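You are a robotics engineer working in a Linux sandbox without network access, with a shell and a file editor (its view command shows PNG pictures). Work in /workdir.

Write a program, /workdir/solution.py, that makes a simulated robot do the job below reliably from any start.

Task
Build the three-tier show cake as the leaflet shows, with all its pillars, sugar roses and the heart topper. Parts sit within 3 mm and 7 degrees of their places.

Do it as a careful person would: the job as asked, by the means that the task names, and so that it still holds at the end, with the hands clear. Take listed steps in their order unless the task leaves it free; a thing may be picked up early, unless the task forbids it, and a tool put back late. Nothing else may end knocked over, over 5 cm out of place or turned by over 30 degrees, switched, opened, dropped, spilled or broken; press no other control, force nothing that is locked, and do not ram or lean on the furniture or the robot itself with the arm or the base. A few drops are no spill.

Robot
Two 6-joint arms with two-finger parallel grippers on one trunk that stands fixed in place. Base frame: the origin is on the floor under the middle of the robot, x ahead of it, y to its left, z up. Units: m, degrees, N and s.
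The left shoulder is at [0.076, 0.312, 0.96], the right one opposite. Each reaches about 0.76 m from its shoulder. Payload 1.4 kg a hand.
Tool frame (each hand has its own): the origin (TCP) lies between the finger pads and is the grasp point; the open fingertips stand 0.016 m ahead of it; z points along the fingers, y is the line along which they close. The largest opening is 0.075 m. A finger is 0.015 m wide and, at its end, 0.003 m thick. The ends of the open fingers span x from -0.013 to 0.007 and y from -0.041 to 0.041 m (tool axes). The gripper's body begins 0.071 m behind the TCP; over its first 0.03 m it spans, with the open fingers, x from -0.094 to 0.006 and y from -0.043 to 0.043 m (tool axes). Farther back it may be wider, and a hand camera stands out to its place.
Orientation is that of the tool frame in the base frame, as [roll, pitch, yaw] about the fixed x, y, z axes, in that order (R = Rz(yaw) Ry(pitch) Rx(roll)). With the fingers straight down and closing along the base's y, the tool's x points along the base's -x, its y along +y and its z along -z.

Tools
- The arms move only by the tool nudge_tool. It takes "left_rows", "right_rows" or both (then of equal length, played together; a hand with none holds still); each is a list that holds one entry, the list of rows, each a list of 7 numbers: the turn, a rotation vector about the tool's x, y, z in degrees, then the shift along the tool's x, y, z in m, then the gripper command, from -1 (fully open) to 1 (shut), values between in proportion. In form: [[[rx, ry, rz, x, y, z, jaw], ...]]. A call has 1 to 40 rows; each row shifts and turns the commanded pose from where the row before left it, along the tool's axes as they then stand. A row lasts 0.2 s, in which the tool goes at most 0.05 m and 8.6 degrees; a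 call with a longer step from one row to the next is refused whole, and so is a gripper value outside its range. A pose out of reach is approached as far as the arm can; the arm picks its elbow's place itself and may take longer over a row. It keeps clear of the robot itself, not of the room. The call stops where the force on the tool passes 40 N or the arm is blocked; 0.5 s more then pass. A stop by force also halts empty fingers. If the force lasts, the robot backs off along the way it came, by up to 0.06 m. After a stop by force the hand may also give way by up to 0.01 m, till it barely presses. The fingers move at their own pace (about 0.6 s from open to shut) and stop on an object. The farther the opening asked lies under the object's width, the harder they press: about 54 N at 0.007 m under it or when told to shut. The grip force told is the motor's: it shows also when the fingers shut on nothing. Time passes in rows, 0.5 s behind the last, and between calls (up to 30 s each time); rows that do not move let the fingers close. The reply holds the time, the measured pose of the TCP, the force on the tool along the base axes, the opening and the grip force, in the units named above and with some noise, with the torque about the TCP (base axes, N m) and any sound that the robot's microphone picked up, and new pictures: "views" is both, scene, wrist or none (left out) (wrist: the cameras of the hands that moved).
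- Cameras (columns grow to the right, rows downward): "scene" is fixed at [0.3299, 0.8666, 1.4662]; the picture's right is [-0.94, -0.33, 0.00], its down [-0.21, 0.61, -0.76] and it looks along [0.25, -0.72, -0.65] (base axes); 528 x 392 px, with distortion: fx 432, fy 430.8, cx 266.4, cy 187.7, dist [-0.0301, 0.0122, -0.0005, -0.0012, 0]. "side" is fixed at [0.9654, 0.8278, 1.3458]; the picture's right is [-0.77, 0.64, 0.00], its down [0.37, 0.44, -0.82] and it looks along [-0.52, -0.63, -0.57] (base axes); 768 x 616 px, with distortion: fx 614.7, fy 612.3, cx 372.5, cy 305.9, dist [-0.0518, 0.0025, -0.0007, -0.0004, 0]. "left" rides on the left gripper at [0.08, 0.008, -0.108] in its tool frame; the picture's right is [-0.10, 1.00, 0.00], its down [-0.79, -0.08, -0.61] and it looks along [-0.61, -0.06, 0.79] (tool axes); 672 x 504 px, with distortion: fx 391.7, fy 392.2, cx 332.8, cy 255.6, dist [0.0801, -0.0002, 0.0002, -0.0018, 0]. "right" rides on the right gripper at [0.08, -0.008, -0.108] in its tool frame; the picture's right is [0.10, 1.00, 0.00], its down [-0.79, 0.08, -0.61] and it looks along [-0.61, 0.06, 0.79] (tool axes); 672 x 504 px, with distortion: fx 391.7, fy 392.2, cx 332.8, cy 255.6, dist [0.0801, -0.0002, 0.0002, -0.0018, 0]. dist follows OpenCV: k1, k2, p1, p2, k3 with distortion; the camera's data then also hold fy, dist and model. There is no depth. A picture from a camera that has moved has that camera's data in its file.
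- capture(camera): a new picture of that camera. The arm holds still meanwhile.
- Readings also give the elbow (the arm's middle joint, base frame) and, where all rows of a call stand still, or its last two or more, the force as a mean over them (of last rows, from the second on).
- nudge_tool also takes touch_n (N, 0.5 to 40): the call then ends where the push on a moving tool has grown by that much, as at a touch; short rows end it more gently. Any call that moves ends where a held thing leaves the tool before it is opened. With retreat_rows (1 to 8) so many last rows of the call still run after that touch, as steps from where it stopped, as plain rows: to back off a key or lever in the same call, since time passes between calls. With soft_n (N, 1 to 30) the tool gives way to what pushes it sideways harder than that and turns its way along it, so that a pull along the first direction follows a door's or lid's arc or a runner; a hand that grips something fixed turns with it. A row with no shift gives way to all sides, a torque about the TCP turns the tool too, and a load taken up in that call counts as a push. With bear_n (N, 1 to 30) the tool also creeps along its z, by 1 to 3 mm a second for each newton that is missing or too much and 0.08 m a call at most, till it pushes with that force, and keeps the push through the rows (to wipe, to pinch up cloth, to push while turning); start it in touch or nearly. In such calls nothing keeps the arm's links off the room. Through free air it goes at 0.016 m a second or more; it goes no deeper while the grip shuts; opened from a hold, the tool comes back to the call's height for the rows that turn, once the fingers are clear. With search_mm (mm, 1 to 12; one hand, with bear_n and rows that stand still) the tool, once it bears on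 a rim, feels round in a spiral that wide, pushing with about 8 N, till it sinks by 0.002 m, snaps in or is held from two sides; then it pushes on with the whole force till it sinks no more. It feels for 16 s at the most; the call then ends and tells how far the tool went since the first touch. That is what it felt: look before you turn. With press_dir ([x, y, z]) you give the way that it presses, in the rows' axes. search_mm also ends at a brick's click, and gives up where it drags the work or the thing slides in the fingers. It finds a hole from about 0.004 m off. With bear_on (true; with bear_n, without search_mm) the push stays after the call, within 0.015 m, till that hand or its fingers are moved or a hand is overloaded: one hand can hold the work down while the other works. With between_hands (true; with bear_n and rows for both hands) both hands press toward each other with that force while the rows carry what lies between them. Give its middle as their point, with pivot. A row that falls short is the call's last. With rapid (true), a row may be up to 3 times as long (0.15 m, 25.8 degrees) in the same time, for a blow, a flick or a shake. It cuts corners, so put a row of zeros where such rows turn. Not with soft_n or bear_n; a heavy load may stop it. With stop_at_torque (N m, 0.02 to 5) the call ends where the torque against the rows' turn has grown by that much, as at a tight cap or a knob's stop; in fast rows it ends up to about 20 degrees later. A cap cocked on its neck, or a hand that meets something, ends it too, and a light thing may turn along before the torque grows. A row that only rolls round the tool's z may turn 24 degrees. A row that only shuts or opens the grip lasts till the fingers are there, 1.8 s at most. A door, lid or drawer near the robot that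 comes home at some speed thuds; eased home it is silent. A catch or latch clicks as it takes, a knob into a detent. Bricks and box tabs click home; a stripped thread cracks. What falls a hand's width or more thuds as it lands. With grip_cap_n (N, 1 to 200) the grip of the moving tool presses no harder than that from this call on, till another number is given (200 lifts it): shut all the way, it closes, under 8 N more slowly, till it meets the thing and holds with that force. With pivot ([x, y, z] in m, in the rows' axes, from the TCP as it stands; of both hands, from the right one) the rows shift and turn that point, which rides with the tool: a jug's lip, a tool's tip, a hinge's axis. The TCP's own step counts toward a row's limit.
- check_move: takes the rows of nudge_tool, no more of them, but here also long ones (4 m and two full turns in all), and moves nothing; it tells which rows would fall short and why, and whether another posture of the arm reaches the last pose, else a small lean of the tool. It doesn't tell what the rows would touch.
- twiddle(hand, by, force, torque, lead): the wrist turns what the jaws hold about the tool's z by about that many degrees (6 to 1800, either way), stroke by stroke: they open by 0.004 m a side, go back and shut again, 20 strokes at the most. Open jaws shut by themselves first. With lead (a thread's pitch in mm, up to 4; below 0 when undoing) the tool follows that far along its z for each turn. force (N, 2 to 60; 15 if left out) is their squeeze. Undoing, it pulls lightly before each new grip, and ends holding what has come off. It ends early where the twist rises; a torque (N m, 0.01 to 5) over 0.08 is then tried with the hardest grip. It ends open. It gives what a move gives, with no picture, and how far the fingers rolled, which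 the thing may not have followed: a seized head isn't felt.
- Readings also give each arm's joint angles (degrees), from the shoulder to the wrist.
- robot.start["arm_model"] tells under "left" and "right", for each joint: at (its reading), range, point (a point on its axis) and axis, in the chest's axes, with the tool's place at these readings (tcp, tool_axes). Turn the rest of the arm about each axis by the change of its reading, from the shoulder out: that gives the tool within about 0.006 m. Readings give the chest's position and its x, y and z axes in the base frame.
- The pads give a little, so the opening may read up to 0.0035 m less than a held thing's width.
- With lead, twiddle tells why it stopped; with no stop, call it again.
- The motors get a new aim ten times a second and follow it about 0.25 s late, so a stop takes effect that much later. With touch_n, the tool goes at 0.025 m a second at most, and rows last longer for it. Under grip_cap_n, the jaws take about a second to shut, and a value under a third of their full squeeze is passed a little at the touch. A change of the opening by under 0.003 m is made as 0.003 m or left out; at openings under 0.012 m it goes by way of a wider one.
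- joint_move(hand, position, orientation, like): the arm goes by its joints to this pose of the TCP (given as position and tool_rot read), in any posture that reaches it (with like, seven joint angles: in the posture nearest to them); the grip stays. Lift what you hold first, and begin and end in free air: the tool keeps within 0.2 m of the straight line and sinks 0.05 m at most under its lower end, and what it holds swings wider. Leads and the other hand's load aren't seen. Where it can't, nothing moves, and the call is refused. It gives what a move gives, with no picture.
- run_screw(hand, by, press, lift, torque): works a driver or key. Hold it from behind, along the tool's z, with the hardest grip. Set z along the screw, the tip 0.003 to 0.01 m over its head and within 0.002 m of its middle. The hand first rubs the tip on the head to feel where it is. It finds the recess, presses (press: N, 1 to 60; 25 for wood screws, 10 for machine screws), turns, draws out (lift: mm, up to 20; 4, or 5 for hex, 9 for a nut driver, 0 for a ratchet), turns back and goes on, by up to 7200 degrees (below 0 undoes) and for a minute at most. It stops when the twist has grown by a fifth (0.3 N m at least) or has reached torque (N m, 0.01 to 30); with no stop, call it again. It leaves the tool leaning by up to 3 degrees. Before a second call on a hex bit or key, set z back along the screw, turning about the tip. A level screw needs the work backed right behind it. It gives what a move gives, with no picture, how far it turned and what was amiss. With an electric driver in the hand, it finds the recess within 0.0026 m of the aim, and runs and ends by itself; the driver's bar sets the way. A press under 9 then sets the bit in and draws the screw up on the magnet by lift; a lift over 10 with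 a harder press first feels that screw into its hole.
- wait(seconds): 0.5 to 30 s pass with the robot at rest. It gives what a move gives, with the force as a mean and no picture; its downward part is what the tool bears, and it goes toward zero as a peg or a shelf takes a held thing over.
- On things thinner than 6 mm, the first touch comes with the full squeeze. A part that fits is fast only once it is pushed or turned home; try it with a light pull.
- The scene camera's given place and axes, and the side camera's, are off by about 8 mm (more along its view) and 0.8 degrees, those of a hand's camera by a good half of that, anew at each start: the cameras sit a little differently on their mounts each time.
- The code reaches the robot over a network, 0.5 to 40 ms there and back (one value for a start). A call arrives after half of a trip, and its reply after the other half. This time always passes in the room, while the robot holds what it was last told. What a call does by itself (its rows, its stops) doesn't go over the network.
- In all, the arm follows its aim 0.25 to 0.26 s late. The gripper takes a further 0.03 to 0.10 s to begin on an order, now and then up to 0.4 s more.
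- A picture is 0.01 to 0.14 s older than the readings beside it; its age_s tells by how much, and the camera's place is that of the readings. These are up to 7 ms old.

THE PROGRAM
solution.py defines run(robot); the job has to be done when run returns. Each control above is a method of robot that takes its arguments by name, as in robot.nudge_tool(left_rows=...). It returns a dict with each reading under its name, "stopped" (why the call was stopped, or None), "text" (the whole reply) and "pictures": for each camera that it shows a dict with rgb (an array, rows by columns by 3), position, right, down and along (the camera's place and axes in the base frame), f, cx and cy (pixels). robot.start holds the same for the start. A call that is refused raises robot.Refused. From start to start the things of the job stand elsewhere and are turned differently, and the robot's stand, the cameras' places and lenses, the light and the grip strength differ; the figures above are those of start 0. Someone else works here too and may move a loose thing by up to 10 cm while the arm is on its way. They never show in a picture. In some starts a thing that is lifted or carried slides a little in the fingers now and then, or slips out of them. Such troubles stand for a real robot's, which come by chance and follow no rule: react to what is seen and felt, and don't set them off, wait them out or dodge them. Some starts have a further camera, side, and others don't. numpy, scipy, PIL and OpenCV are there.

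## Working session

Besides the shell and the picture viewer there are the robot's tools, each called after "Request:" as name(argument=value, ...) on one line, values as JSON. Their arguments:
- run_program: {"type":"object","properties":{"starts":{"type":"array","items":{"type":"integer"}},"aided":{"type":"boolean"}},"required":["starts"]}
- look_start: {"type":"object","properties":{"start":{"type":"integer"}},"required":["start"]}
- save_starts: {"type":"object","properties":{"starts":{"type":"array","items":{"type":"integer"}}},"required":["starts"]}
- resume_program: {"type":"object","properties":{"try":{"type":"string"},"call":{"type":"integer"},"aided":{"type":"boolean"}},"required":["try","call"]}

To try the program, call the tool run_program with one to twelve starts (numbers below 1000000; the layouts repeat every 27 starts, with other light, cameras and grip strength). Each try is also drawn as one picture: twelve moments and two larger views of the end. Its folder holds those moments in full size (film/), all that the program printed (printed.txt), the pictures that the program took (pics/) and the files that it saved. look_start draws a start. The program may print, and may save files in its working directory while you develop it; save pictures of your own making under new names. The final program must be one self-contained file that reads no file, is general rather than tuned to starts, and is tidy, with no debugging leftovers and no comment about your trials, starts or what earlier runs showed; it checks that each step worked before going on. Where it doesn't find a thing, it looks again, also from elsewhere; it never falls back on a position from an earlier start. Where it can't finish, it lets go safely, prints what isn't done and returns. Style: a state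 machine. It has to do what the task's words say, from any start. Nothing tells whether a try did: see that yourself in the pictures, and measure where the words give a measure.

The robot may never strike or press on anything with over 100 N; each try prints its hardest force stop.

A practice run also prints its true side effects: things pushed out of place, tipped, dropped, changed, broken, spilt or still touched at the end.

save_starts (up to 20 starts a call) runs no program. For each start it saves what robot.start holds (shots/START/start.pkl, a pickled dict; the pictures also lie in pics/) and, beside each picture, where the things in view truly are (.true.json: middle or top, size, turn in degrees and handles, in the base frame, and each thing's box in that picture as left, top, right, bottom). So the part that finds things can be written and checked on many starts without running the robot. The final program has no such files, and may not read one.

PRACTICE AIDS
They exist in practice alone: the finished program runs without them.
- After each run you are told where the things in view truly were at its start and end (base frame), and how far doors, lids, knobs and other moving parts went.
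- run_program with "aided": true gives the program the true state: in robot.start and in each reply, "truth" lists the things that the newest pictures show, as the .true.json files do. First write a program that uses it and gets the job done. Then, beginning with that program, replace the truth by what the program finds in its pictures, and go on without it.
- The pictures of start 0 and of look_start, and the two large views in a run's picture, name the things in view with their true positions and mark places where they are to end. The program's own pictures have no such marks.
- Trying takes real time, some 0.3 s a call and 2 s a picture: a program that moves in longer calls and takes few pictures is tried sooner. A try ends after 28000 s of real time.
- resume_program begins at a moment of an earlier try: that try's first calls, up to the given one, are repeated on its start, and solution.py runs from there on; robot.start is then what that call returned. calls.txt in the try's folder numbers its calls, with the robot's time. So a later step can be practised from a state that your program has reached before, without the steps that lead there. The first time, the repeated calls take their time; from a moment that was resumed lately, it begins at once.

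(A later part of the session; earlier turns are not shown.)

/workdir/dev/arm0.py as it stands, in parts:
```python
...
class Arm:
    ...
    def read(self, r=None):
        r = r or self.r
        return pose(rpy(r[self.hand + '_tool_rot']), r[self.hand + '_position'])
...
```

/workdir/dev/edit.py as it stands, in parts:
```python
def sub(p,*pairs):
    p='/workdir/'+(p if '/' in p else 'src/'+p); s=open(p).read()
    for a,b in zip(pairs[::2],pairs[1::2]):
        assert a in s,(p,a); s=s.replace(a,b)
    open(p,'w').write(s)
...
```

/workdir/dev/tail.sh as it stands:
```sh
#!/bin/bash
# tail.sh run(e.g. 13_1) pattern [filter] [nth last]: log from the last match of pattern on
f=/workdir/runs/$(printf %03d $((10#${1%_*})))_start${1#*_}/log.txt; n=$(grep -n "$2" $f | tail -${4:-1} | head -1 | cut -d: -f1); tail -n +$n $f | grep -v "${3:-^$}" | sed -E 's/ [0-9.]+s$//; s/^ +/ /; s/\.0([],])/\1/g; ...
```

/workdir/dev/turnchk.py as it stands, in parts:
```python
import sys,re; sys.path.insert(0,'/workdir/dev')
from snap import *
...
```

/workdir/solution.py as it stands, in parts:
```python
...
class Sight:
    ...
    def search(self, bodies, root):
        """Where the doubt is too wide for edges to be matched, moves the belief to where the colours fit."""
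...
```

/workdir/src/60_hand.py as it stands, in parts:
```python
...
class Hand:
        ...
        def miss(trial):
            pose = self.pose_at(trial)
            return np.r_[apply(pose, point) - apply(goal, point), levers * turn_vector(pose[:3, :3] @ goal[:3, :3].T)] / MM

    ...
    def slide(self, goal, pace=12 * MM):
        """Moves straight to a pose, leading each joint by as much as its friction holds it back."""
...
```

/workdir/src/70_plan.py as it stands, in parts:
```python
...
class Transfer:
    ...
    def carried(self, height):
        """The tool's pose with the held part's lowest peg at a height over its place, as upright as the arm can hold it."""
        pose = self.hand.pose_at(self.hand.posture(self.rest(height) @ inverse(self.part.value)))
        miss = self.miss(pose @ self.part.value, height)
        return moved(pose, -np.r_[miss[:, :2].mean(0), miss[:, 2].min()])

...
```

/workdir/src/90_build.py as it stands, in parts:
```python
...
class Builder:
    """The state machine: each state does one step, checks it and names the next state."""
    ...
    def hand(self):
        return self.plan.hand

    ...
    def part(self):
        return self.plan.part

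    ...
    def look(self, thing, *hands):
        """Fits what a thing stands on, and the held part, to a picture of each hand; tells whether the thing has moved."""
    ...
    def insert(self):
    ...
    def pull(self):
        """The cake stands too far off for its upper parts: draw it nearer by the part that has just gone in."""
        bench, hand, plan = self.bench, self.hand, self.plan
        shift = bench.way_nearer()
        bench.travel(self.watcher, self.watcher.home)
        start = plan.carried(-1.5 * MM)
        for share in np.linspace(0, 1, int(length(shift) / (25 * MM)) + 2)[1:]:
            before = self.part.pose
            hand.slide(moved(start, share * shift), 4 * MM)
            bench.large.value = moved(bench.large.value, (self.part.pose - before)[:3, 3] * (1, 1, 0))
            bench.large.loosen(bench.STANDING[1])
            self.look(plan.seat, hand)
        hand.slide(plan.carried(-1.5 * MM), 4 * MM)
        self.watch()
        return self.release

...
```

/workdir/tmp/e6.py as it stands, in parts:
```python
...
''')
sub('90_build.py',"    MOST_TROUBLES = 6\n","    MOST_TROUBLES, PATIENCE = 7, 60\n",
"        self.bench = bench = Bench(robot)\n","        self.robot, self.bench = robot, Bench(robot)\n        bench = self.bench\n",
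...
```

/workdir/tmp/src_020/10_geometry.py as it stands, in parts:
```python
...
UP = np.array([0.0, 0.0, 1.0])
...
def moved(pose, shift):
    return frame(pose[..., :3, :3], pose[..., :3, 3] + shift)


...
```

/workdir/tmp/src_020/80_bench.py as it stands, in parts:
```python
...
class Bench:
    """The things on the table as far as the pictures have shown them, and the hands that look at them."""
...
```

Request:
resume_program(try="runs/010_start0", call=19, aided=true)

```text
start 0: the program ran to its end; ended at 858 s after 613 calls; force stops 0; side effects: none; picture: runs/021_start0/film.png
truly, at the start (base frame, m): large dummy tier middle [0.609, 0.034, 0.783], turned -94.0 degrees; medium dummy tier middle [0.57, 0.42, 0.803], turned -61.0 degrees; small dummy tier middle [0.478, -0.335, 0.798], turned -43.0 degrees; long pillar middle [0.469, 0.271, 0.794], turned 87.0 degrees; short pillar middle [0.466, 0.215, 0.786], turned 87.0 degrees; long pillar middle [0.527, 0.268, 0.794], turned 87.0 degrees; short pillar middle [0.524, 0.212, 0.786], turned 87.0 degrees; long pillar middle [0.584, 0.265, 0.794], turned 87.0 degrees; short pillar middle [0.581, 0.209, 0.786], turned 87.0 degrees; pink sugar rose middle [0.472, -0.213, 0.774], turned -120.0 degrees; pink sugar rose middle [0.53, -0.157, 0.774], turned 140.0 degrees; pink sugar rose middle [0.588, -0.213, 0.774], turned -20.0 degrees; red sugar rose middle [0.472, -0.157, 0.778], turned 90.0 degrees; yellow sugar rose middle [0.53, -0.213, 0.774], turned -70.0 degrees; heart topper middle [0.588, -0.157, 0.793], turned -90.0 degrees; wooden riser middle [0.478, -0.335, 0.758], turned 112.0 degrees
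truly, at the end (base frame, m): large dummy tier middle [0.648, -0.007, 0.783], turned -94.0 degrees; medium dummy tier middle [0.647, -0.006, 0.916], turned -94.0 degrees; small dummy tier middle [0.647, -0.005, 1.023], turned -94.0 degrees; long pillar middle [0.694, -0.01, 0.845], turned 87.0 degrees; short pillar middle [0.681, -0.008, 0.965], turned 33.0 degrees; long pillar middle [0.627, 0.035, 0.845], turned 87.0 degrees; short pillar middle [0.633, 0.025, 0.965], turned 85.0 degrees; long pillar middle [0.622, -0.044, 0.845], turned 86.0 degrees; short pillar middle [0.628, -0.034, 0.965], turned 111.0 degrees; pink sugar rose middle [0.681, -0.077, 0.825], turned -124.0 degrees; pink sugar rose middle [0.692, 0.057, 0.825], turned 142.0 degrees; pink sugar rose middle [0.57, 0.0, 0.825], turned -95.0 degrees; red sugar rose middle [0.647, -0.007, 0.829], turned 111.0 degrees; yellow sugar rose middle [0.647, -0.007, 0.953], turned -64.0 degrees; heart topper middle [0.646, -0.005, 1.074], turned -94.0 degrees; wooden riser middle [0.478, -0.335, 0.758], turned 112.0 degrees
the cake is built
placed 14/14, 611 calls, 203 pictures, 944 s
```

```bash
cd /workdir; dev/tail.sh 21_0 "== pull" "settle" | head -30 | cut -c1-160; python3 dev/rep.py 021 | cut -c1-600; grep "== reach" runs/021_start0/log.txt | cut -c1-100
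```

```text
== pull [105s c42] 
 c43 L rows 20 at [261.3,475.5,990.6] lead [-0.2,1.8,1.9] gap 74.9 bias [0.1,-0.6,0.1]
 c44 R rows 8 at [672.8,-26.7,857.1] lead [-5.9,4.2,2.8] gap 34.3 bias [-0.4,0.5,-0.8]
 pic20 R large tier: ok 0.87 moved 2.1mm 0.2deg at [680.3,-24.6,740] yaw -5.2 
 pic20 R red rose: ok 0.96 moved 0.5mm 0.0deg at [679.8,-24.8,829.1] yaw 19.1 inhand [19.8,-0.2,19.5] lean 2.1 
 c46 R rows 9 at [655.5,-25.2,861.8] lead [-11.2,11.7,0.4] gap 34.3 bias [-0.4,0.5,-0.8]
 pic21 R large tier: ok 0.86 moved 0.7mm 0.2deg at [663.6,-23.8,740] yaw -5.1 
 pic21 R red rose: ok 0.89 moved 0.3mm 0.3deg at [662.8,-23.5,833.9] yaw 18.5 inhand [19.9,-0.1,19.7] lean 2.5 
 c48 R rows 9 at [635.6,-19.5,864.6] lead [-15.2,14.5,-4] gap 34.3 bias [-0.4,0.5,-0.8]
 pic22 R large tier: ok 0.86 moved 0.5mm 0.3deg at [644,-17.4,740] yaw -5.4 
 pic22 R red rose: ok 0.87 moved 0.2mm 0.0deg at [643.1,-17,836.7] yaw 18.7 inhand [20,-0.1,19.9] lean 2.7 
 c50 R rows 8 at [637.4,-21.4,854.7] lead [-5.1,2.7,-8] gap 34.3 bias [-0.4,0.5,-0.8]
 c51 L rows 20 at [627.5,121.8,946] lead [5.5,3.1,2] gap 74.9 bias [0.3,-0.6,0.1]
== release [134s c51] 
 c52 R rows 1 at [635.5,-21.1,851.4] lead [-3.3,2.4,-4.6] gap 56.2 bias [-0.4,0.5,-0.8]
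 c53 R rows 4 at [637.4,-22.2,851.5] lead [0.8,2.1,10.6] gap 56.2 bias [-0.4,0.5,-0.8]
 c54 R rows 3 at [637.8,-20.8,857.4] lead [0.4,1.9,8.7] gap 56.2 bias [-0.4,0.3,-0.5]
 c55 R rows 3 at [638.5,-21.1,858] lead [-1.9,1,-3.4] gap 56.2 bias [-0.4,0.3,-0.5]
 c56 R rows 4 at [631.4,-24.4,868] lead [-1.6,1.3,8.2] gap 56.2 bias [-0.4,0.4,-0.3]
 c57 R rows 5 at [619,-29.5,898.2] lead [-2.2,1.2,5.5] gap 56.2 bias [-0.4,0.4,-0.3]
 truth [0.647,-0.007,0.829] 111.0 tilt 0 [0.805,0.853]
== check [140s c57] 
 pic23 L large tier: ok 0.94 moved 5.1mm 0.6deg at [644.4,-19.4,740] yaw -5.8 
 sits red rose left True ['1.00'] off [-0.4,-0,0] lean 0.3 yaw 0.6
== choose [141s c58] 
== post_watcher [144s c58] 
== reach [144s c58] pink rose left tilt 55 cost 3.2 seat pink rose
 c59 R rows 21 at [257.1,-454.3,988.5] lead [-0.8,1.9,-1.9] gap 56.2 bias [-0.4,0.4,-0.3]
 c60 L rows 12 at [498,-161.7,880.6] lead [5.5,3,-1.9] gap 46.1 bias [0.3,-0.9,0.1]
 pic24 L flower rack: ok 0.94 moved 2.3mm 0.3deg at [523.1,-197.2,740] yaw -1.6 
start0 END 14 {} minshare 0.70 maxoff 1.6 | rrr:slid5/0°p15 rrr:pull@42
== reach [72s c18] red rose right tilt 59 cost 0.6 seat red rose
== reach [144s c58] pink rose left tilt 55 cost 3.2 seat pink rose
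== reach [207s c99] pink rose right tilt 51 cost 0.2 seat pink rose
== reach [261s c134] pink rose right tilt 43 cost 0.0 seat pink rose
== reach [315s c173] long pillar left tilt 64 cost 2.9 seat long pillar
== reach [387s c220] long pillar left tilt 48 cost 0.0 seat long pillar
== reach [441s c255] long pillar left tilt 56 cost 0.5 seat long pillar
== reach [495s c288] medium tier left tilt 86 cost 1.6 seat medium tier
== reach [555s c330] yellow rose right tilt 59 cost 0.7 seat yellow rose
== reach [611s c370] short pillar left tilt 72 cost 1.4 seat short pillar
== reach [681s c412] short pillar left tilt 60 cost 0.4 seat short pillar
== reach [736s c456] short pillar left tilt 68 cost 1.4 seat short pillar
== reach [807s c496] small tier right tilt 82 cost 5.8 seat small tier
== reach [867s c542] heart right tilt 44 cost 13.3 seat flower rack
== reach [896s c574] heart left tilt 83 cost 5.3 seat heart
```

View /workdir/runs/021_start0/film.png

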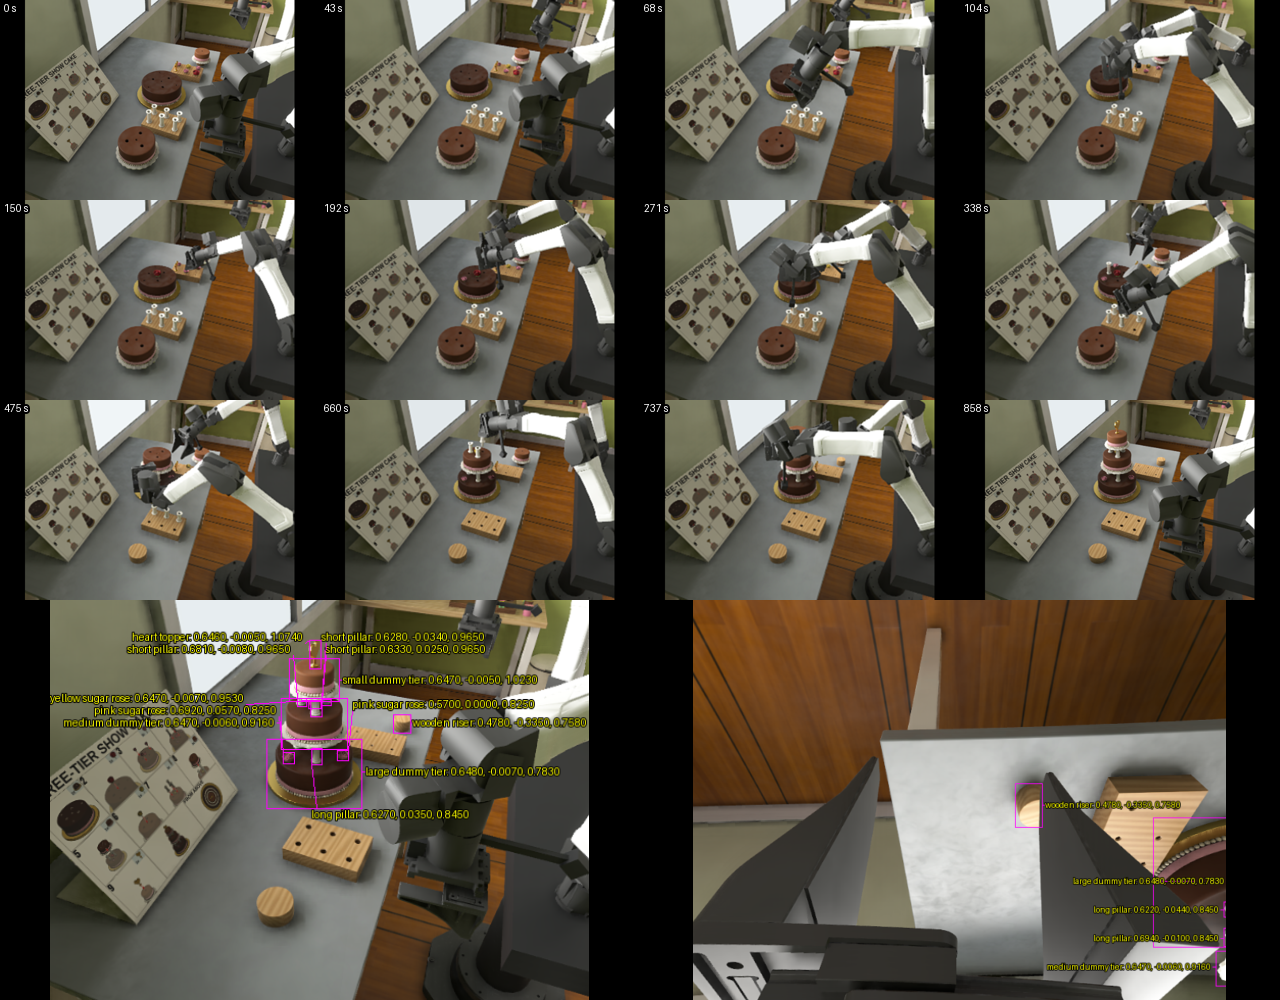

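```bash
cd /workdir; cat > tmp/e.py <<'E'
import sys; sys.path.insert(0,'/workdir/dev')
from edit import *
sub('90_build.py','''            self.look(plan.seat, hand)
        hand.slide(plan.carried(-1.5''','''            self.look(plan.seat, hand)
            start = moved(start, -plan.miss(self.part.pose)[0, 2] * UP)
        hand.slide(plan.carried(-1.5''')
E
python3 tmp/e.py; cat > tmp/stop1.py <<'E'
Bench.EASY_REACH = 0.60
_ch = Builder.choose
Builder.choose = lambda self: self.finish if len(self.undone) < 14 else _ch(self)
E
dev/build.sh dev/wrap.py dev/resume.py tmp/stop1.py; python3 -c "import solution"
```

```text
(no output)
```

Request:
resume_program(try="runs/010_start0", call=19, aided=true)

```text
start 0: the program ran to its end; ended at 145 s after 65 calls; force stops 0; side effects: none; picture: runs/022_start0/film.png
truly, at the start (base frame, m): large dummy tier middle [0.609, 0.034, 0.783], turned -94.0 degrees; medium dummy tier middle [0.57, 0.42, 0.803], turned -61.0 degrees; small dummy tier middle [0.478, -0.335, 0.798], turned -43.0 degrees; long pillar middle [0.469, 0.271, 0.794], turned 87.0 degrees; short pillar middle [0.466, 0.215, 0.786], turned 87.0 degrees; long pillar middle [0.527, 0.268, 0.794], turned 87.0 degrees; short pillar middle [0.524, 0.212, 0.786], turned 87.0 degrees; long pillar middle [0.584, 0.265, 0.794], turned 87.0 degrees; short pillar middle [0.581, 0.209, 0.786], turned 87.0 degrees; pink sugar rose middle [0.472, -0.213, 0.774], turned -120.0 degrees; pink sugar rose middle [0.53, -0.157, 0.774], turned 140.0 degrees; pink sugar rose middle [0.588, -0.213, 0.774], turned -20.0 degrees; red sugar rose middle [0.472, -0.157, 0.778], turned 90.0 degrees; yellow sugar rose middle [0.53, -0.213,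 0.774], turned -70.0 degrees; heart topper middle [0.588, -0.157, 0.793], turned -90.0 degrees; wooden riser middle [0.478, -0.335, 0.758], turned 112.0 degrees
truly, at the end (base frame, m): large dummy tier middle [0.611, 0.006, 0.783], turned -95.0 degrees; medium dummy tier middle [0.57, 0.42, 0.803], turned -61.0 degrees; small dummy tier middle [0.478, -0.335, 0.798], turned -43.0 degrees; long pillar middle [0.469, 0.271, 0.794], turned 87.0 degrees; short pillar middle [0.466, 0.215, 0.786], turned 87.0 degrees; long pillar middle [0.527, 0.268, 0.794], turned 87.0 degrees; short pillar middle [0.524, 0.212, 0.786], turned 87.0 degrees; long pillar middle [0.584, 0.265, 0.794], turned 87.0 degrees; short pillar middle [0.581, 0.209, 0.786], turned 87.0 degrees; pink sugar rose middle [0.472, -0.213, 0.774], turned -120.0 degrees; pink sugar rose middle [0.53, -0.157, 0.774], turned 140.0 degrees; pink sugar rose middle [0.588, -0.213, 0.774], turned -20.0 degrees; red sugar rose middle [0.611, 0.006, 0.829], turned 110.0 degrees; yellow sugar rose middle [0.53, -0.213, 0.774], turned -70.0 degrees; heart topper middle [0.588, -0.157, 0.793], turned -90.0 degrees; wooden riser middle [0.478, -0.335, 0.758], turned 112.0 degrees
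not done: pink rose, pink rose, pink rose, long pillar, long pillar, long pillar, medium tier, yellow rose, short pillar, short pillar, short pillar, small tier, heart
placed 1/14, 63 calls, 24 pictures, 89 s
```

```bash
cd /workdir; dev/tail.sh 22_0 "== pull" "settle" | head -30 | cut -c1-160
```

```text
== pull [63s c46] 
 c47 L rows 19 at [259.6,478.4,990.2] lead [0.4,2,2.6] gap 74.9 bias [0.3,-0.8,0.3]
 c48 R rows 9 at [670.5,-19.7,857.4] lead [-7.5,5.8,0.9] gap 34.3 bias [-0.3,0.4,-0.6]
 pic20 R large tier: ok 0.90 moved 1.7mm 0.3deg at [677.9,-17.5,740] yaw -4.8 
 pic20 R red rose: ok 0.96 moved 0.5mm 0.0deg at [677.6,-17.1,829.3] yaw 19.4 inhand [19.5,-0.1,19.5] lean 2.1 
 c50 R rows 9 at [647.3,-16.7,861.2] lead [-10.2,11.8,-2.7] gap 34.3 bias [-0.3,0.4,-0.6]
 pic21 R large tier: ok 0.88 moved 0.7mm 0.5deg at [655.2,-14.8,740] yaw -5.2 
 pic21 R red rose: ok 0.89 moved 0.3mm 0.2deg at [654.8,-14.3,833.5] yaw 18.6 inhand [19.7,-0.1,19.7] lean 2.5 
 c52 R rows 10 at [626.8,-7.7,858.3] lead [-17.7,15,-9.4] gap 34.3 bias [-0.3,0.4,-0.6]
 pic22 R large tier: ok 0.90 moved 0.9mm 0.3deg at [635,-4.9,740] yaw -5.4 
 pic22 R red rose: ok 0.94 moved 0.2mm 0.1deg at [634.6,-4.5,830.6] yaw 19.0 inhand [19.8,-0.1,19.8] lean 3.2 
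 c54 R rows 9 at [601.4,-1.1,855.2] lead [-16.5,7.5,-14] gap 34.3 bias [-0.3,0.4,-0.6]
 pic23 R large tier: ok 0.88 moved 0.3mm 0.2deg at [609.4,1.4,740] yaw -5.6 
 pic23 R red rose: ok 0.96 moved 0.1mm 0.0deg at [609.5,2,827.3] yaw 18.4 inhand [19.8,-0.1,19.9] lean 3.8 
 c56 R rows 6 at [603.1,-2.7,854.6] lead [-6.3,2.6,-9.5] gap 34.3 bias [-0.3,0.4,-0.6]
 c57 L rows 19 at [593.8,140.9,945] lead [5.2,2.4,4.2] gap 74.9 bias [0.2,-0.7,0]
== release [82s c57] 
 c58 R rows 1 at [602.2,-2.6,854] lead [-5.4,2.5,-8.9] gap 56.2 bias [-0.3,0.4,-0.6]
 c59 R rows 4 at [589.7,-8,861.5] lead [-1.5,3.7,4.5] gap 56.2 bias [-0.3,0.4,-0.6]
 c60 R rows 5 at [580.6,-11.9,890.3] lead [0.2,1.8,5.6] gap 56.2 bias [-0.3,0.4,-0.6]
 truth [0.611,0.006,0.829] 110.0 tilt 0 [0.805,0.853]
== check [84s c60] 
 pic24 L large tier: ok 0.92 moved 5.8mm 0.8deg at [610.1,-1.2,740] yaw -6.4 
 sits red rose left True ['1.00'] off [-0.5,-0,-0] lean 0.4 yaw 0.0
== finish [85s c61] 
 c62 L rows 19 at [259.5,477.5,991.4] lead [-0,3,2.4] gap 74.9 bias [0.2,-0.9,0.5]
 c63 R rows 21 at [263,-449.8,987.8] lead [-1.8,0.3,-1.4] gap 56.2 bias [-0.3,0.4,-0.6]
END 1
```

```bash
cd /workdir; cat src/20_shapes.py src/25_parts.py
```

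```text
# ---------------------------------------------------------------- shapes

class Edges:
    """Points on the edges that a camera can see of a shape, with the material on either side."""
    FIELDS = ('points', 'along', 'outward', 'inner', 'outer', 'blur', 'label')

    def __init__(self, points, along, outward, inner, outer, blur, label):
        count = len(points)
        self.points, self.along, self.outward = points, along, outward
        self.inner, self.outer, self.blur, self.label = (
            np.broadcast_to(value, count) for value in (inner, outer, blur, label))

    def __getitem__(self, keep):
        return Edges(*(getattr(self, name)[keep] for name in self.FIELDS))

    def placed(self, pose):
        rotation = pose[:3, :3]
        return Edges(apply(pose, self.points), self.along @ rotation.T, self.outward @ rotation.T,
                     self.inner, self.outer, self.blur, self.label)

    @staticmethod
    def join(pieces):
        pieces = [Edges(*[np.zeros((0, 3))] * 3, '', '', 1.0, '')] + pieces
        return Edges(*(np.concatenate([getattr(piece, name) for piece in pieces]) for name in Edges.FIELDS))


class Lathe:
    """A surface of revolution about a vertical axis.

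    The profile lists (radius, height, material of the band that follows) in mm, with the solid to
    its left. `blur` tells how far the real outline strays from it, in mm.
    """

    def __init__(self, label, profile, centre=(0.0, 0.0), blur=0.0):
        self.label, self.blur, self.density = label, blur * MM, 2 if label == 'peg' else 1
        self.centre = np.array([*centre, 0.0])
        self.profile = np.array([row[:2] for row in profile]) * MM
        self.materials = [row[2] for row in profile[:-1]]
        self.slopes = unit(np.diff(self.profile, axis=0))
        self.normals = self.slopes[:, ::-1] * [1, -1]

    def edges(self, eye, spacing):
        eye = eye - self.centre
        pieces = [self.rim(i, eye, spacing) for i in range(1, len(self.materials))]
        pieces += [self.limbs(i, eye, spacing / self.density) for i in range(len(self.materials))]
        return [piece for piece in pieces if piece is not None]

    def rim(self, i, eye, spacing):
        """The parts of a corner of the profile that show as an outline or a change of colour."""
        (radius, height), below, above = self.profile[i], self.materials[i - 1], self.materials[i]
        count = int(np.clip(2 * np.pi * radius / spacing, 14, 150))
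        angle = np.arange(count) * 2 * np.pi / count
        radial = np.c_[np.cos(angle), np.sin(angle), np.zeros(count)]
        view = np.c_[radial @ eye - radius, np.full(count, eye[2] - height)]
        first, second = view @ self.normals[i - 1] > 0, view @ self.normals[i] > 0
        convex = self.slopes[i] @ self.normals[i - 1] < 0
        outline = (first != second) & convex
        border = first & second & (below != above)
        inner, outer = np.where(first, below, above), np.where(border, above, '')
        keep = (outline | border) & (inner != '') & ~(border & (outer == ''))
        if not keep.any():
            return None
        out = np.where(outline[:, None], self.normals[i - 1] + self.normals[i], self.slopes[i - 1] + self.slopes[i])
        away = np.where(first[:, None], self.slopes[i - 1], -self.slopes[i])
        out = unit(np.where(outline[:, None], unit(out) * 0.01 + away, out))
        return Edges(self.centre + radius * radial + height * UP, np.cross(UP, radial),
                     out[:, :1] * radial + out[:, 1:] * UP, inner, outer, self.blur, self.label)[keep]

    def limbs(self, i, eye, spacing):
        """The two straight outlines of one band."""
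        (radius, height), normal = self.profile[i], self.normals[i]
        width = length(self.profile[i + 1] - self.profile[i])
        count = int(width / spacing + 0.3)
        if normal[0] < 0.3 or not count or not self.materials[i]:
            return None
        cosine = (radius - (eye[2] - height) * normal[1] / normal[0]) / max(np.hypot(*eye[:2]), 1e-6)
        if abs(cosine) > 0.95:
            return None
        angle = np.arctan2(eye[1], eye[0]) + np.repeat([-1, 1], count) * np.arccos(cosine)
        radial = np.c_[np.cos(angle), np.sin(angle), np.zeros(2 * count)]
        spots = self.profile[i] + np.tile((np.arange(count) + 0.5) / count, 2)[:, None] * width * self.slopes[i]
        return Edges(self.centre + spots[:, :1] * radial + spots[:, 1:] * UP,
                     self.slopes[i, 0] * radial + self.slopes[i, 1] * UP, normal[0] * radial + normal[1] * UP,
                     self.materials[i], '', self.blur, self.label)


class Hole:
    """A chamfered hole in a level face: the radii of its mouth and bore and the chamfer's depth, in mm."""

    def __init__(self, label, centre, height, size, material):
        self.label, self.material = label, material
        self.centre = np.array([*centre, height * MM])
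        self.mouth, self.bore, self.depth = np.array(size) * MM

    def edges(self, eye, spacing):
        eye = eye - self.centre
        if eye[2] < 0.08 * np.linalg.norm(eye):
            return []
        pieces = []
        for radius, depth in ((self.mouth, 0.0), (self.bore, self.depth)):
            count = int(np.clip(3 * np.pi * radius / spacing, 8, 24))
            radial = np.c_[ring_of(1.0, np.arange(count) * 360 / count), np.zeros(count)]
            points = radius * radial - depth * UP
            exits = points + (eye - points) * depth / (eye[2] + depth)
            shows = np.linalg.norm(exits, axis=1) < self.mouth + (-0.3 * MM if depth else MM)
            pieces.append(Edges(points + self.centre, np.cross(UP, radial), -radial, self.material, 'dark', 0.0, self.label)[shows])
        return pieces


def spaced(corners, spacing):
    """Evenly spaced points along a line through the corners, and its direction at each."""
    steps = np.diff(corners, axis=0)
    marks = np.r_[0, np.cumsum(np.linalg.norm(steps, axis=1))]
    count = max(2, int(marks[-1] / spacing))
    spots = (np.arange(count) + 0.5) / count * marks[-1]
    index = np.searchsorted(marks, spots) - 1
    along = unit(steps)[index]
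    return corners[index] + along * (spots - marks[index])[:, None], along


class Wire:
    """An outline given by its corners (mm) and the direction that leads off the solid."""

    def __init__(self, label, corners, outward, material):
        self.label, self.corners, self.material = label, np.array(corners) * MM, material
        self.outward = np.array(outward, float)

    def edges(self, eye, spacing):
        points, along = spaced(self.corners, spacing)
        return [Edges(points, along, np.broadcast_to(self.outward, points.shape), self.material, '', 0.0, self.label)]


class Slab:
    """A flat outline (mm, counter-clockwise) in the xy plane of `pose`, drawn out along its z."""

    def __init__(self, label, outline, thickness, material, pose=np.eye(4), blur=0.0):
        self.label, self.material, self.pose, self.blur = label, material, pose, blur * MM
        self.corners = np.c_[np.array(outline + outline[:1]) * MM, np.zeros(len(outline) + 1)]
        self.thickness = thickness * MM

    def edges(self, eye, spacing):
        eye = apply(inverse(self.pose), eye)
        points, along = spaced(self.corners, spacing)
        outward = np.cross(along, UP)
        wall = ((eye - points) * outward).sum(1) > 0
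        pieces = []
        for height, sign in ((0.0, -1), (self.thickness, 1)):
            face = (eye[2] - height) * sign > 0
            away = np.where(wall[:, None], sign * UP, outward)
            piece = Edges(points + height * UP, along, away, self.material, '', self.blur, self.label)
            pieces.append(piece[wall != face].placed(self.pose))
        return pieces


class Hull:
    """A convex solid (corners in mm) that hides what lies behind it and that the arms keep clear of."""

    def __init__(self, corners):
        hull = ConvexHull(np.array(corners) * MM)
        self.corners = hull.points[hull.vertices]
        self.planes = np.unique(hull.equations.round(6), axis=0)
        self.middle = (self.corners.min(0) + self.corners.max(0)) / 2
        self.radius = length(self.corners - self.middle).max()

    @staticmethod
    def drum(radius, low, high, centre=(0.0, 0.0)):
        sides = ring_of(radius, np.arange(0, 360, 15 if radius > 20 else 45))
        return Hull([(x + centre[0] / MM, y + centre[1] / MM, z) for x, y in sides for z in (low, high)])

    @staticmethod
    def box(*spans):
        return Hull(list(itertools.product(*spans)))

    def distance(self, points):
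        return (points @ self.planes[:, :3].T + self.planes[:, 3]).max(-1)

    def hides(self, eye, points, grow):
        """Whether the solid, grown by `grow`, lies between the eye and each point."""
        height = self.planes[:, :3] @ eye + self.planes[:, 3] - grow
        rate = (points - eye) @ self.planes[:, :3].T
        crossing = -height / np.where(np.abs(rate) < 1e-12, 1e-12, rate)
        enter = np.where(rate < 0, crossing, 0).max(1)
        return enter < np.minimum(np.where(rate >= 0, crossing, 1).min(1), 1)


class Shape:
    def __init__(self, surfaces, hulls):
        self.surfaces, self.hulls = surfaces, hulls

    def edges(self, eye, spacing):
        edges = Edges.join([piece for surface in self.surfaces for piece in surface.edges(eye, spacing)])
        hidden = np.zeros(len(edges.points), bool)
        for hull in self.hulls:
            hidden |= hull.hides(eye, edges.points + 4 * MM * unit(eye - edges.points), -0.8 * MM)
        return edges[~hidden]


# ---------------------------------------------------------------- the kit (mm)

SMALL_HOLE, BIG_HOLE, SOCKET = (4.5, 2.6, 1.9), (7.1, 5.1, 1.9), (7.3, 4.2, 3.2)
LARGE_HEIGHT, MEDIUM_HEIGHT, SMALL_HEIGHT, RACK_HEIGHT, RISER_HEIGHT = 87.0, 66.0, 56.0, 36.0, 36.0
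LONG_PILLAR, SHORT_PILLAR = 62.0, 46.0
BOARD_RADIUS = 125 * MM
MEDIUM_SIZE, SMALL_SIZE = (~81.2, ~68.0, MEDIUM_HEIGHT), (~56.5, ~44.6, SMALL_HEIGHT)
CENTRE = (0.0, 0.0)
LONG_PILLAR_SPOTS = ring_of(~46.1 * MM, (0, 120, -120))
SHORT_PILLAR_SPOTS = ring_of(~33.9 * MM, (0, 120, -120))
ROSE_SPOTS = ring_of(~78.1 * MM, (60, -60, 180))
RACK_SPOTS = [(x * MM, y * MM) for x in (-58, 0, 58) for y in (28, -28)]


def icing(radius, base, top):
    """Profile of a cake with its ribbon."""
    round_edge = [(radius - ~6.6 * (1 - np.cos(a)), top - ~4.2 * (1 - np.sin(a)), 'cake') for a in np.linspace(0, np.pi / 2, 5)]
    return [(radius + 0.6, base + 4, 'cake'), (radius + 0.6, base + ~6.7, 'pink'), (radius + 0.6, base + ~20.9, 'cake'), *round_edge, (0, top, '')]


def cake_hull(radius, base, top):
    return Hull([(x, y, z) for r, z in ((radius, base), (radius, top - 4), (radius - 4, top))
                 for x, y in ring_of(r, range(0, 360, 15))])


def large_shape():
    board, radius = ~12.9, ~99.6
    drum = [(0, 0, ''), (~124.2, 0, 'gold'), (~124.6, board - 1.5, 'gold'), (~123.3, board, 'gold'), (0, board, '')]
    surfaces = [Lathe('board', drum), Lathe('cake', icing(radius, board, LARGE_HEIGHT))]
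    surfaces += [Hole('hole', spot, LARGE_HEIGHT, SMALL_HOLE, 'cake') for spot in [CENTRE] + ROSE_SPOTS]
    surfaces += [Hole('hole', spot, LARGE_HEIGHT, BIG_HOLE, 'cake') for spot in LONG_PILLAR_SPOTS]
    return Shape(surfaces, [Hull.drum(125, 0, board), cake_hull(radius, board, LARGE_HEIGHT)])


def tier_shape(plate, radius, height, peg_spots, hole_spots):
    """A tier on its plate, with the pegs under it; heights count from the plate's underside."""
    thick = ~5.2
    peg = [(0, -11, 'white'), (~1.4, -11, 'white'), (~4.1, ~-9.7, 'white'), (~3.9, 0, '')]
    surfaces = [Lathe('plate', [(0, 0, 'white'), (plate, 0, 'white'), (plate, thick, 'white'), (0, thick, '')], blur=1.0),
                Lathe('cake', icing(radius, thick, height)), Hole('hole', CENTRE, height, SMALL_HOLE, 'cake')]
    surfaces += [Hole('hole', spot, height, BIG_HOLE, 'cake') for spot in hole_spots]
    surfaces += [Lathe('peg', peg, spot) for spot in peg_spots]
    return Shape(surfaces, [Hull.drum(plate + 1, 0, thick), cake_hull(radius, thick, height)])


def riser_shape():
    return Shape([], [Hull.drum(26, 0, RISER_HEIGHT)])


def rack_shape(hole, empty):
    x, y = ~84.5, ~53.7
    outline = [(-x, -y), (x, -y), (x, y), (-x, y)]
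    surfaces = [Slab('rack', outline, RACK_HEIGHT, 'wood')]
    surfaces += [Hole('hole', spot, RACK_HEIGHT, hole, 'wood') for spot in empty]
    return Shape(surfaces, [Hull.box((-x, x), (-y, y), (0, RACK_HEIGHT))])


def pillar_shape(height, loose):
    """Heights count from the flange that it stands on; the peg shows only while it is loose."""
    flange, shaft, peg = ~11.8, ~8.6, ~5.0
    rows = [(0, 0), (flange, 0), (flange, ~3.6), (~10.5, ~5.6), (shaft, ~9.8), (~8.3, height - ~8.7),
            (flange, height - ~3.3), (flange, height), (0, height)]
    surfaces = [Lathe('body', [(*row, 'white') for row in rows]), Hole('socket', CENTRE, height, SOCKET, 'white')]
    if loose:
        surfaces.append(Lathe('peg', [(*row, 'white') for row in ((0, -26), (~3.0, -26), (peg, ~-22.5), (peg, 0))]))
    return Shape(surfaces, [Hull.drum(flange, 0, 3.5), Hull.drum(shaft, 0, height), Hull.drum(flange, height - 4, height)])


def pin(material):
    return Lathe('peg', [(*row, material) for row in ((0, -22), (~0.8, -22), (~2.1, ~-19.0), (~2.1, 0))])


def rose_shape(colour, width, loose):
    rows = width / 26 * np.array([(0, 2.5), (~8.0, ~2.8), (~12.1, ~5.9), (~13.5, ~13.2), (~12.4, ~15.4), (~4.6, ~19.4), (0, 18.5)])
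    surfaces = [Lathe('bloom', [(*row, colour) for row in rows], blur=width / 26)] + [pin('white')] * loose
    bloom = Hull([(x, y, z) for r, z in rows[1:-1] for x, y in ring_of(r, range(0, 360, 45))])
    return Shape(surfaces, [bloom, Hull.drum(0.42 * width, -1.5, 1.5)])


def heart_shape(loose):
    """The heart stands in the plane x = 0."""
    t = np.linspace(2 * np.pi, 0, 40, endpoint=False)
    outline = list(zip(~23.6 * np.sin(t) ** 3,
                       ~37.4 + ~1.48 * (13 * np.cos(t) - 5 * np.cos(2 * t) - 2 * np.cos(3 * t) - np.cos(4 * t))))
    thick = ~5.4
    upright = frame(np.array([[0, 0, 1.0], [1, 0, 0], [0, 1, 0]]), (-thick / 2 * MM, 0, 0))
    foot = [(*row, 'gold') for row in ((0, 0), (~8.8, 0), (~8.8, ~1.6), (~2.4, ~3.7), (~2.6, 14))]
    surfaces = [Slab('heart', outline, thick, 'gold', upright), Lathe('foot', foot)] + [pin('gold')] * loose
    plate = Hull([(x, y, z) for y, z in outline for x in (-thick / 2, thick / 2)])
    return Shape(surfaces, [plate, Hull.drum(9, 0, 3)])


def finger_shape(side, barred):
    """A finger whose pad lies in the plane y = 0 and whose back faces `side` (1 or -1) along y."""
    back = [(~5.6, ~3.4, ~12.0), (~5.9, ~7.5, ~-12.1), (~5.8, ~23.6, ~-50.3), (~3.1, ~25.6, ~-61.5)]
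    far = [(~-5.2, ~-0.0, ~14.4), (~-18.1, ~0.1, ~1.2), (~-48.7, ~2.2, ~-32.7)]
    flip = np.array([1.0, side, 1.0])
    surfaces = [Wire('back', back[:3 + barred] * flip, (0, side, 0.3), 'finger'), Wire('far', far * flip, (-1, -side, 1), 'finger'),
                Wire('tip', [(6, 0.7, ~14.3), (6, 2.5, ~14.7)] * flip, (0, 0, 1), 'finger')]
    if barred:
        surfaces.append(Wire('bar', [(7, -20, ~-64.5), (7, -3, ~-64.5)] * flip, (0, 0, 1), 'finger'))
    waist = [(7, 0, -12), (7, 7.5, -12), (-30, 0, -12), (-30, 7.5, -12)]
    blade = Hull((waist + [(6, 0, 15.5), (6, 3, 15.5), (-6, 0, 15.5), (-6, 3, 15.5)]) * flip)
    root = Hull((waist + [(7, 24, -50), (7, 27, -65), (7, 27, -80), (7, 2, -80), (-64, 2, -50), (-64, 22, -50),
                          (-94, 2, -70), (-94, 22, -70), (-94, 2, -80), (-94, 22, -80)]) * flip)
    return Shape(surfaces, [blade, root])


def palm_shape():
    """The gripper's body and its motor."""
    motor = [(x - 44, y, z) for x, y in ring_of(33, range(0, 360, 45)) for z in (-101, -215)]
    return Shape([], [Hull.box((-94, 7), (-46, 46), (-101, -71)), Hull(motor)])


def camera_shape(place):
    """A hand's camera on its bracket."""
    around = np.array(list(itertools.product((-1, 1), repeat=3)))
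    return Shape([], [Hull(place / MM + (6, 0, -8) + 15 * around),
                      Hull([*(place / MM + 6 * around), *((-20, 0, -135) + 6 * around)])])


def finger_balls():
    """Rows of x, y, z, radius and wanted clearance for a finger whose back faces +y."""
    levels = ((15.5, -6, 0, 3, 2.5), (2, -18, 0, 5, 3), (-12, -30, 0, 7.5, 3), (-31, -47, 1, 16, 3),
              (-50, -64, 2, 24, 3), (-68, -94, 2, 26, 3))
    return np.array([(x, y, z, 0, need) for z, far, pad, back, need in levels
                     for x in np.linspace(far, 6.5, 2 + int(-far / 17)) for y in (pad, back)]) * MM


def off_finger(points):
    """How far points (in the tool's axes) lie outside a finger's outline, as seen along y."""
    across, back = points[..., 0], 15.5 * MM - points[..., 2]
    return np.max([-back, across - 6.5 * MM, -(across + 0.88 * back + 6 * MM) / 1.33], 0)


def palm_balls(camera):
    rows = [(x, y, z, 0, 7) for x in (7, -27, -60, -94) for y in (-43, -14, 14, 43) for z in (-71, -101)]
    rows += [(-44, 0, z, 34, 10) for z in (-120, -155, -190)]
    rows += [(*(camera / MM + (6, 0, -8)), 18, 7), (55, camera[1] / MM, -122, 8, 7), (25, 0, -128, 8, 7)]
    return np.array(rows) * MM
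```

```bash
cd /workdir; cat src/30_picture.py src/40_belief.py
```

```text
# ---------------------------------------------------------------- pictures

def smooth_step(value, low, high):
    return np.clip((value - low) / (high - low), 0, 1)


def lookup(image, pixels):
    """Interpolated values of an image at an array of (column, row) pairs."""
    flat = np.asarray(pixels, np.float32).reshape(-1, 2)
    padded = np.zeros((-(-max(len(flat), 1) // 1024) * 1024, 2), np.float32)
    padded[:len(flat)] = flat
    values = cv2.remap(image, padded.reshape(-1, 1024, 2), None, cv2.INTER_LINEAR, borderMode=cv2.BORDER_REPLICATE)
    return values.reshape(len(padded), -1)[:len(flat)].reshape(pixels.shape[:-1] + image.shape[2:])


class Picture:
    """One camera picture: its lens, and its colours as brightness, redness and yellowness."""

    def __init__(self, data):
        self.rgb = np.asarray(data['rgb'])
        self.read_pose = frame(orthonormal(np.array([data['right'], data['down'], data['along']]).T), data['position'])
        self.focal = np.array([data['f'], data.get('fy', data['f'])])
        self.middle = np.array([data['cx'], data['cy']])
        self.lens = np.array(data.get('dist', np.zeros(5)), float)
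        self.size = np.array(self.rgb.shape[1::-1])
        rgb = cv2.GaussianBlur(self.rgb.astype(np.float32), (0, 0), 0.7)
        rgb *= self.white_balance(rgb)
        red, green, blue = np.moveaxis(np.log(rgb + 8), 2, 0)
        self.bright, self.red, self.yellow = (red + green + blue) / 3, red - green, green - blue
        root = np.sqrt(rgb + 8)
        self.tone = np.dstack([root.mean(2), 1.5 * (root[..., 0] - root[..., 1]), root[..., 1] - root[..., 2]])
        self.maps = {}

    @staticmethod
    def white_balance(rgb):
        """Gains that make the picture's commonest nearly grey colour neutral."""
        pixels = rgb[::4, ::4].reshape(-1, 3)
        tints = -np.diff(np.log(pixels[(pixels.min(1) > 40) & (pixels.max(1) < 245)]), axis=1)
        tint = np.zeros(2)
        for reach in (0.15, 0.1, 0.07):
            near = np.abs(tints - tint).max(1) < reach
            if near.sum() > 200:
                tint = np.median(tints[near], axis=0)
        return np.exp([-tint[0], 0, tint[1]]).astype(np.float32)

    def project(self, local):
        """Pixels of points given in the camera's axes."""
        depth = np.maximum(local[..., 2], 0.01)
        x, y = np.clip(local[..., 0] / depth, -2, 2), np.clip(local[..., 1] / depth, -2, 2)
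        k1, k2, p1, p2, k3 = self.lens
        r2 = x * x + y * y
        gain = 1 + r2 * (k1 + r2 * (k2 + r2 * k3))
        bent = np.stack([x * gain + 2 * p1 * x * y + p2 * (r2 + 2 * x * x),
                         y * gain + 2 * p2 * x * y + p1 * (r2 + 2 * y * y)], -1)
        return bent * self.focal + self.middle

    def rays(self, pixels):
        """Directions of pixels in the camera's axes."""
        matrix = np.array([[self.focal[0], 0, self.middle[0]], [0, self.focal[1], self.middle[1]], [0, 0, 1]])
        flat = cv2.undistortPoints(np.array(pixels, float).reshape(-1, 1, 2), matrix, self.lens)[:, 0]
        return unit(np.c_[flat, np.ones(len(flat))])

    def holds(self, pixels, margin=4):
        return ((pixels > margin) & (pixels < self.size - 1 - margin)).all(-1)

    def likeness(self, material):
        """How much each pixel looks like a material, from 0 to 1."""
        if material not in self.maps:
            self.maps[material] = self.classify(material).astype(np.float32)
        return self.maps[material]

    def classify(self, material):
        bright, red, yellow = self.bright, self.red, self.yellow
        if material == 'cake':
            return (smooth_step(red, 0.06, 0.22) * smooth_step(yellow, -0.12, -0.02) * smooth_step(red, 1.1, 0.8)
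                    * smooth_step(red - 0.55 * yellow, 0.03, 0.17))
        if material == 'pink':
            return smooth_step(red, 0.12, 0.28) * smooth_step(yellow, 0.1, -0.03) * smooth_step(red, 1.1, 0.8)
        if material == 'red':
            return smooth_step(red, 0.6, 1.0) * smooth_step(yellow, 0.35, 0.1)
        if material == 'yellow':
            return smooth_step(yellow, 0.45, 0.8) * smooth_step(red - 0.2 * yellow, 0.2, 0.05)
        if material == 'gold':
            return smooth_step(yellow, 0.2, 0.9) * smooth_step(red, -0.06, 0.04)
        if material == 'wood':
            return (smooth_step(red, 0.06, 0.16) * smooth_step(yellow - red, -0.05, 0.05)
                    * smooth_step(yellow, 1.0, 0.7) * smooth_step(red, 0.6, 0.45))
        if material == 'dark':
            return smooth_step(cv2.medianBlur(np.uint8(bright * 40), 25) / 40 - bright, 0.05, 0.8)
        if material == 'white':
            return (smooth_step(red, -0.06, 0.01) * smooth_step(red, 0.25, 0.11) * smooth_step(yellow, -0.1, 0.02)
                    * smooth_step(yellow, 0.55, 0.28) * (0.6 + 0.4 * smooth_step(bright - cv2.blur(bright, (61, 61)), -0.1, 0.4)))
        return smooth_step(np.hypot(red, 0.6 * (yellow - 0.03)), 0.22, 0.1) * (0.5 + 0.5 * smooth_step(bright, 5.0, 3.8))


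# ---------------------------------------------------------------- what is where

def spread(shift=(0, 0, 0), angle=(0, 0, 0)):
    """Standard deviations of a pose, from mm and degrees."""
    return np.r_[np.broadcast_to(shift, 3) * MM, np.broadcast_to(angle, 3) * DEG]


class Belief:
    """One Gaussian over the errors of all frames: joints, camera mounts and things."""

    def __init__(self):
        self.frames, self.covariance = [], np.zeros((0, 0))

    def add(self, owner, deviations):
        size = len(self.covariance)
        self.covariance = np.pad(self.covariance, (0, len(deviations)))
        slot = np.arange(size, size + len(deviations))
        self.covariance[slot, slot] = np.square(deviations)
        self.frames.append(owner)
        return slot

    def loosen(self, slot, root):
        self.covariance[np.ix_(slot, slot)] += root @ root.T

    def forget(self, slot, deviations, keep=0.0):
        self.covariance[slot, :] *= keep
        self.covariance[:, slot] *= keep
        self.loosen(slot, np.diag(np.sqrt(1 - keep ** 2) * deviations))

    def correct(self, change):
        for owner in self.frames:
            owner.correct(change)

    def snapshot(self):
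        return self.covariance.copy(), [owner.value.copy() for owner in self.frames]

    def restore(self, snapshot):
        self.covariance = snapshot[0].copy()
        for owner, value in zip(self.frames, snapshot[1]):
            owner.value = value.copy()

    def root(self):
        """A matrix that takes unit normal noise to errors."""
        values, vectors = np.linalg.eigh(self.covariance)
        keep = values > 1e-14
        return vectors[:, keep] * np.sqrt(values[keep])


class Solid:
    """A shape that rides on a frame (or on the base); what lies within `halo` of it counts as hidden."""

    def __init__(self, parent, local, shape, halo=0.0):
        self.parent, self.value, self.shape, self.halo = parent, np.array(local), shape, halo

    @property
    def pose(self):
        return self.parent.pose @ self.value if self.parent else self.value

    def slope(self):
        return self.parent.slope()

    @property
    def base(self):
        """The thing at the bottom of the pile that this one is part of."""
        return self.parent.base if self.parent else self

    def rides_on(self, other):
        return self is other or isinstance(self.parent, Solid) and self.parent.rides_on(other)


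class Body(Solid):
    """A solid, or a bare frame, whose place on its parent is in doubt."""
    is_round = False

    def __init__(self, belief, name, parent, local, deviations, shape=None):
        super().__init__(parent, local, shape)
        self.belief, self.name = belief, name
        self.slot = belief.add(self, deviations)

    def attach(self, parent, local, deviations):
        self.parent, self.value = parent, np.array(local)
        self.belief.forget(self.slot, deviations)

    def loosen(self, deviations):
        """Adds doubt: along its parent's axes if it has a parent, else along its own."""
        self.belief.loosen(self.slot, (adjoint(inverse(self.value)) if self.parent else np.eye(6)) * deviations)

    def correct(self, change):
        twist = change[self.slot] * (1, 1, 1, 1, 1, not self.is_round)
        if twist.any():
            self.value = self.value @ frame(turn(twist[3:]), twist[:3])

    def slope(self):
        """The twist of this frame for each error of the belief."""
        slope = self.parent.slope() if self.parent else np.zeros((6, len(self.belief.covariance)))
        slope[:, self.slot] += adjoint(self.pose)
        return slope


class Joints:
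    """The tool's frame as the errors of an arm's foot and of its joint readings place it."""

    def __init__(self, belief, chain):
        self.chain, self.angles = chain, chain.rest
        self.foot = Body(belief, 'foot', None, offset(*chain.points[0]), spread(4, 0.5))
        self.value = np.zeros(6)
        self.slot = belief.add(self, np.radians([0.8, 0.7, 0.8, 2.2, 1.3, 3.0]))

    @property
    def stand(self):
        return self.foot.pose @ offset(*-self.chain.points[0])

    def links(self, angles):
        return self.stand @ self.chain.links(angles + self.value)

    @property
    def pose(self):
        return self.links(self.angles)[5] @ self.chain.tool

    def correct(self, change):
        self.value = self.value + change[self.slot]

    def slope(self):
        links, slope = self.links(self.angles), self.foot.slope()
        axes = rotate(links[:, :3, :3], self.chain.axes)
        points = rotate(links[:, :3, :3], self.chain.points) + links[:, :3, 3]
        slope[:, self.slot] += np.c_[np.cross(points, axes), axes].T
        return slope
```

```bash
cd /workdir; cat dev/slid.py | head -30; python3 dev/slid.py 018 019 020 | cut -c1-200
```

```text
import sys,re,glob,numpy as np,collections
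rows=[]
for d in sorted(sum([glob.glob('/workdir/runs/%03d_start*'%int(a)) for a in sys.argv[1:]],[])):
    seq=[]; state=''
    for l in open(d+'/log.txt'):
        m=re.match(r'== (\w+)',l)
        if m:
            state=m.group(1)
            if state=='reach': hand=re.search(r' (left|right) tilt',l).group(1)[0].upper(); seq=[]
            if state=='release' and len(seq)>1:
                p=np.array([s[1] for s in seq]); j=np.argmax(np.linalg.norm(np.diff(p,axis=0),axis=1))
                rows.append((np.linalg.norm(p[j+1]-p[j]),d[14:],name,seq[j][0],seq[j+1][0],(p[j+1]-p[j]).round(1)))
        m=re.match(r'\s+pic(\d+) (.) (.*?): ok.*inhand (\[.*?\])',l)
        if m and m.group(2)==hand: name=m.group(3); seq.append((state+m.group(1),eval(m.group(4))))
rows.sort(key=lambda r:-r[0]); print(len(rows),np.percentile([r[0] for r in rows],[50,90,99]).round(1))
for r in rows[:12]: print('%.1f'%r[0],*r[1:])
464 [0.4 0.9 2.3]
5.0 018_start106 heart lift178 align180 [0.2 3.7 3.3]
4.6 018_start107 heart lift166 align168 [-0.3  3.8  2.5]
3.7 019_start206 long pillar lift62 align64 [ 2.5  0.9 -2.6]
3.4 018_start107 small tier lift145 align147 [ 1.1 -3.1  0.9]
2.5 018_start101 heart lift174 align176 [ 0.9  2.3 -0.3]
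2.2 019_start200 heart lift192 align194 [0.4 2.1 0.7]
2.2 020_start194 small tier lift192 align194 [ 1.6 -0.3  1.5]
2.1 018_start120 short pillar lift127 align129 [-2.1 -0.4 -0.1]
2.1 018_start106 medium tier lift95 align97 [-0.9 -1.3  1.4]
2.0 018_start110 small tier lift146 align148 [-0.2 -2.   0. ]
1.8 018_start109 heart lift171 align173 [-1.   0.1  1.5]
1.7 019_start195 long pillar lift84 align86 [ 0.4  1.3 -1. ]
```

```bash
cd /workdir; python3 - <<'E'
import sys; sys.path.insert(0,'/workdir/dev')
from edit import *
sub('25_parts.py','''    return [(radius + 0.6, base + 4, 'cake'), (radius + 0.6, base + ~6.7, 'pink'), (radius + 0.6, base + ~20.9, 'cake'), *round_edge, (0, top, '')]
''','''    ribbon = [(radius + 0.6, base + height, band) for height, band in ((4, 'cake'), (~6.7, 'pink'), (~20.9, 'cake'))]
    return [*ribbon, *round_edge, (0, top, '')]
''','~-0.0, ~14.4','0, ~14.4')
E
dev/build.sh; awk 'length>128{print FILENAME": "FNR": "length}' solution.py; wc solution.py; python3 - <<'E'
import re,collections,ast
s=open('/workdir/solution.py').read(); t=ast.parse(s); names=collections.Counter(re.findall(r'[A-Za-z_]\w*',re.sub(r'""".*?"""','',s,flags=re.S)))
print([n for n,c in names.items() if c==1 and re.search(r'(def |class |self\.|^|    )'+n+r'\b *(\(self|=|,.* = )',s,flags=re.M)])
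E
python3 -m pyflakes solution.py 2>&1 | head; WRAP=1 python3 -u dev/mock.py 7 8; dev/build.sh dev/wrap.py; rm -rf tmp/src_023; cp -r src tmp/src_023
```

```text
solution.py: 291: 132
solution.py: 481: 132
solution.py: 617: 130
solution.py: 1101: 132
solution.py: 1278: 132
solution.py: 1855: 130
solution.py: 2010: 129
  2091  12114 103490 solution.py
['__getitem__', 'orientation']
python3.13: No module named pyflakes
7 [0.596 0.026] 283 calls 94s: [14] the cake is built; [14] placed 14/14, 470 calls, 187 pictures, 94 s
```

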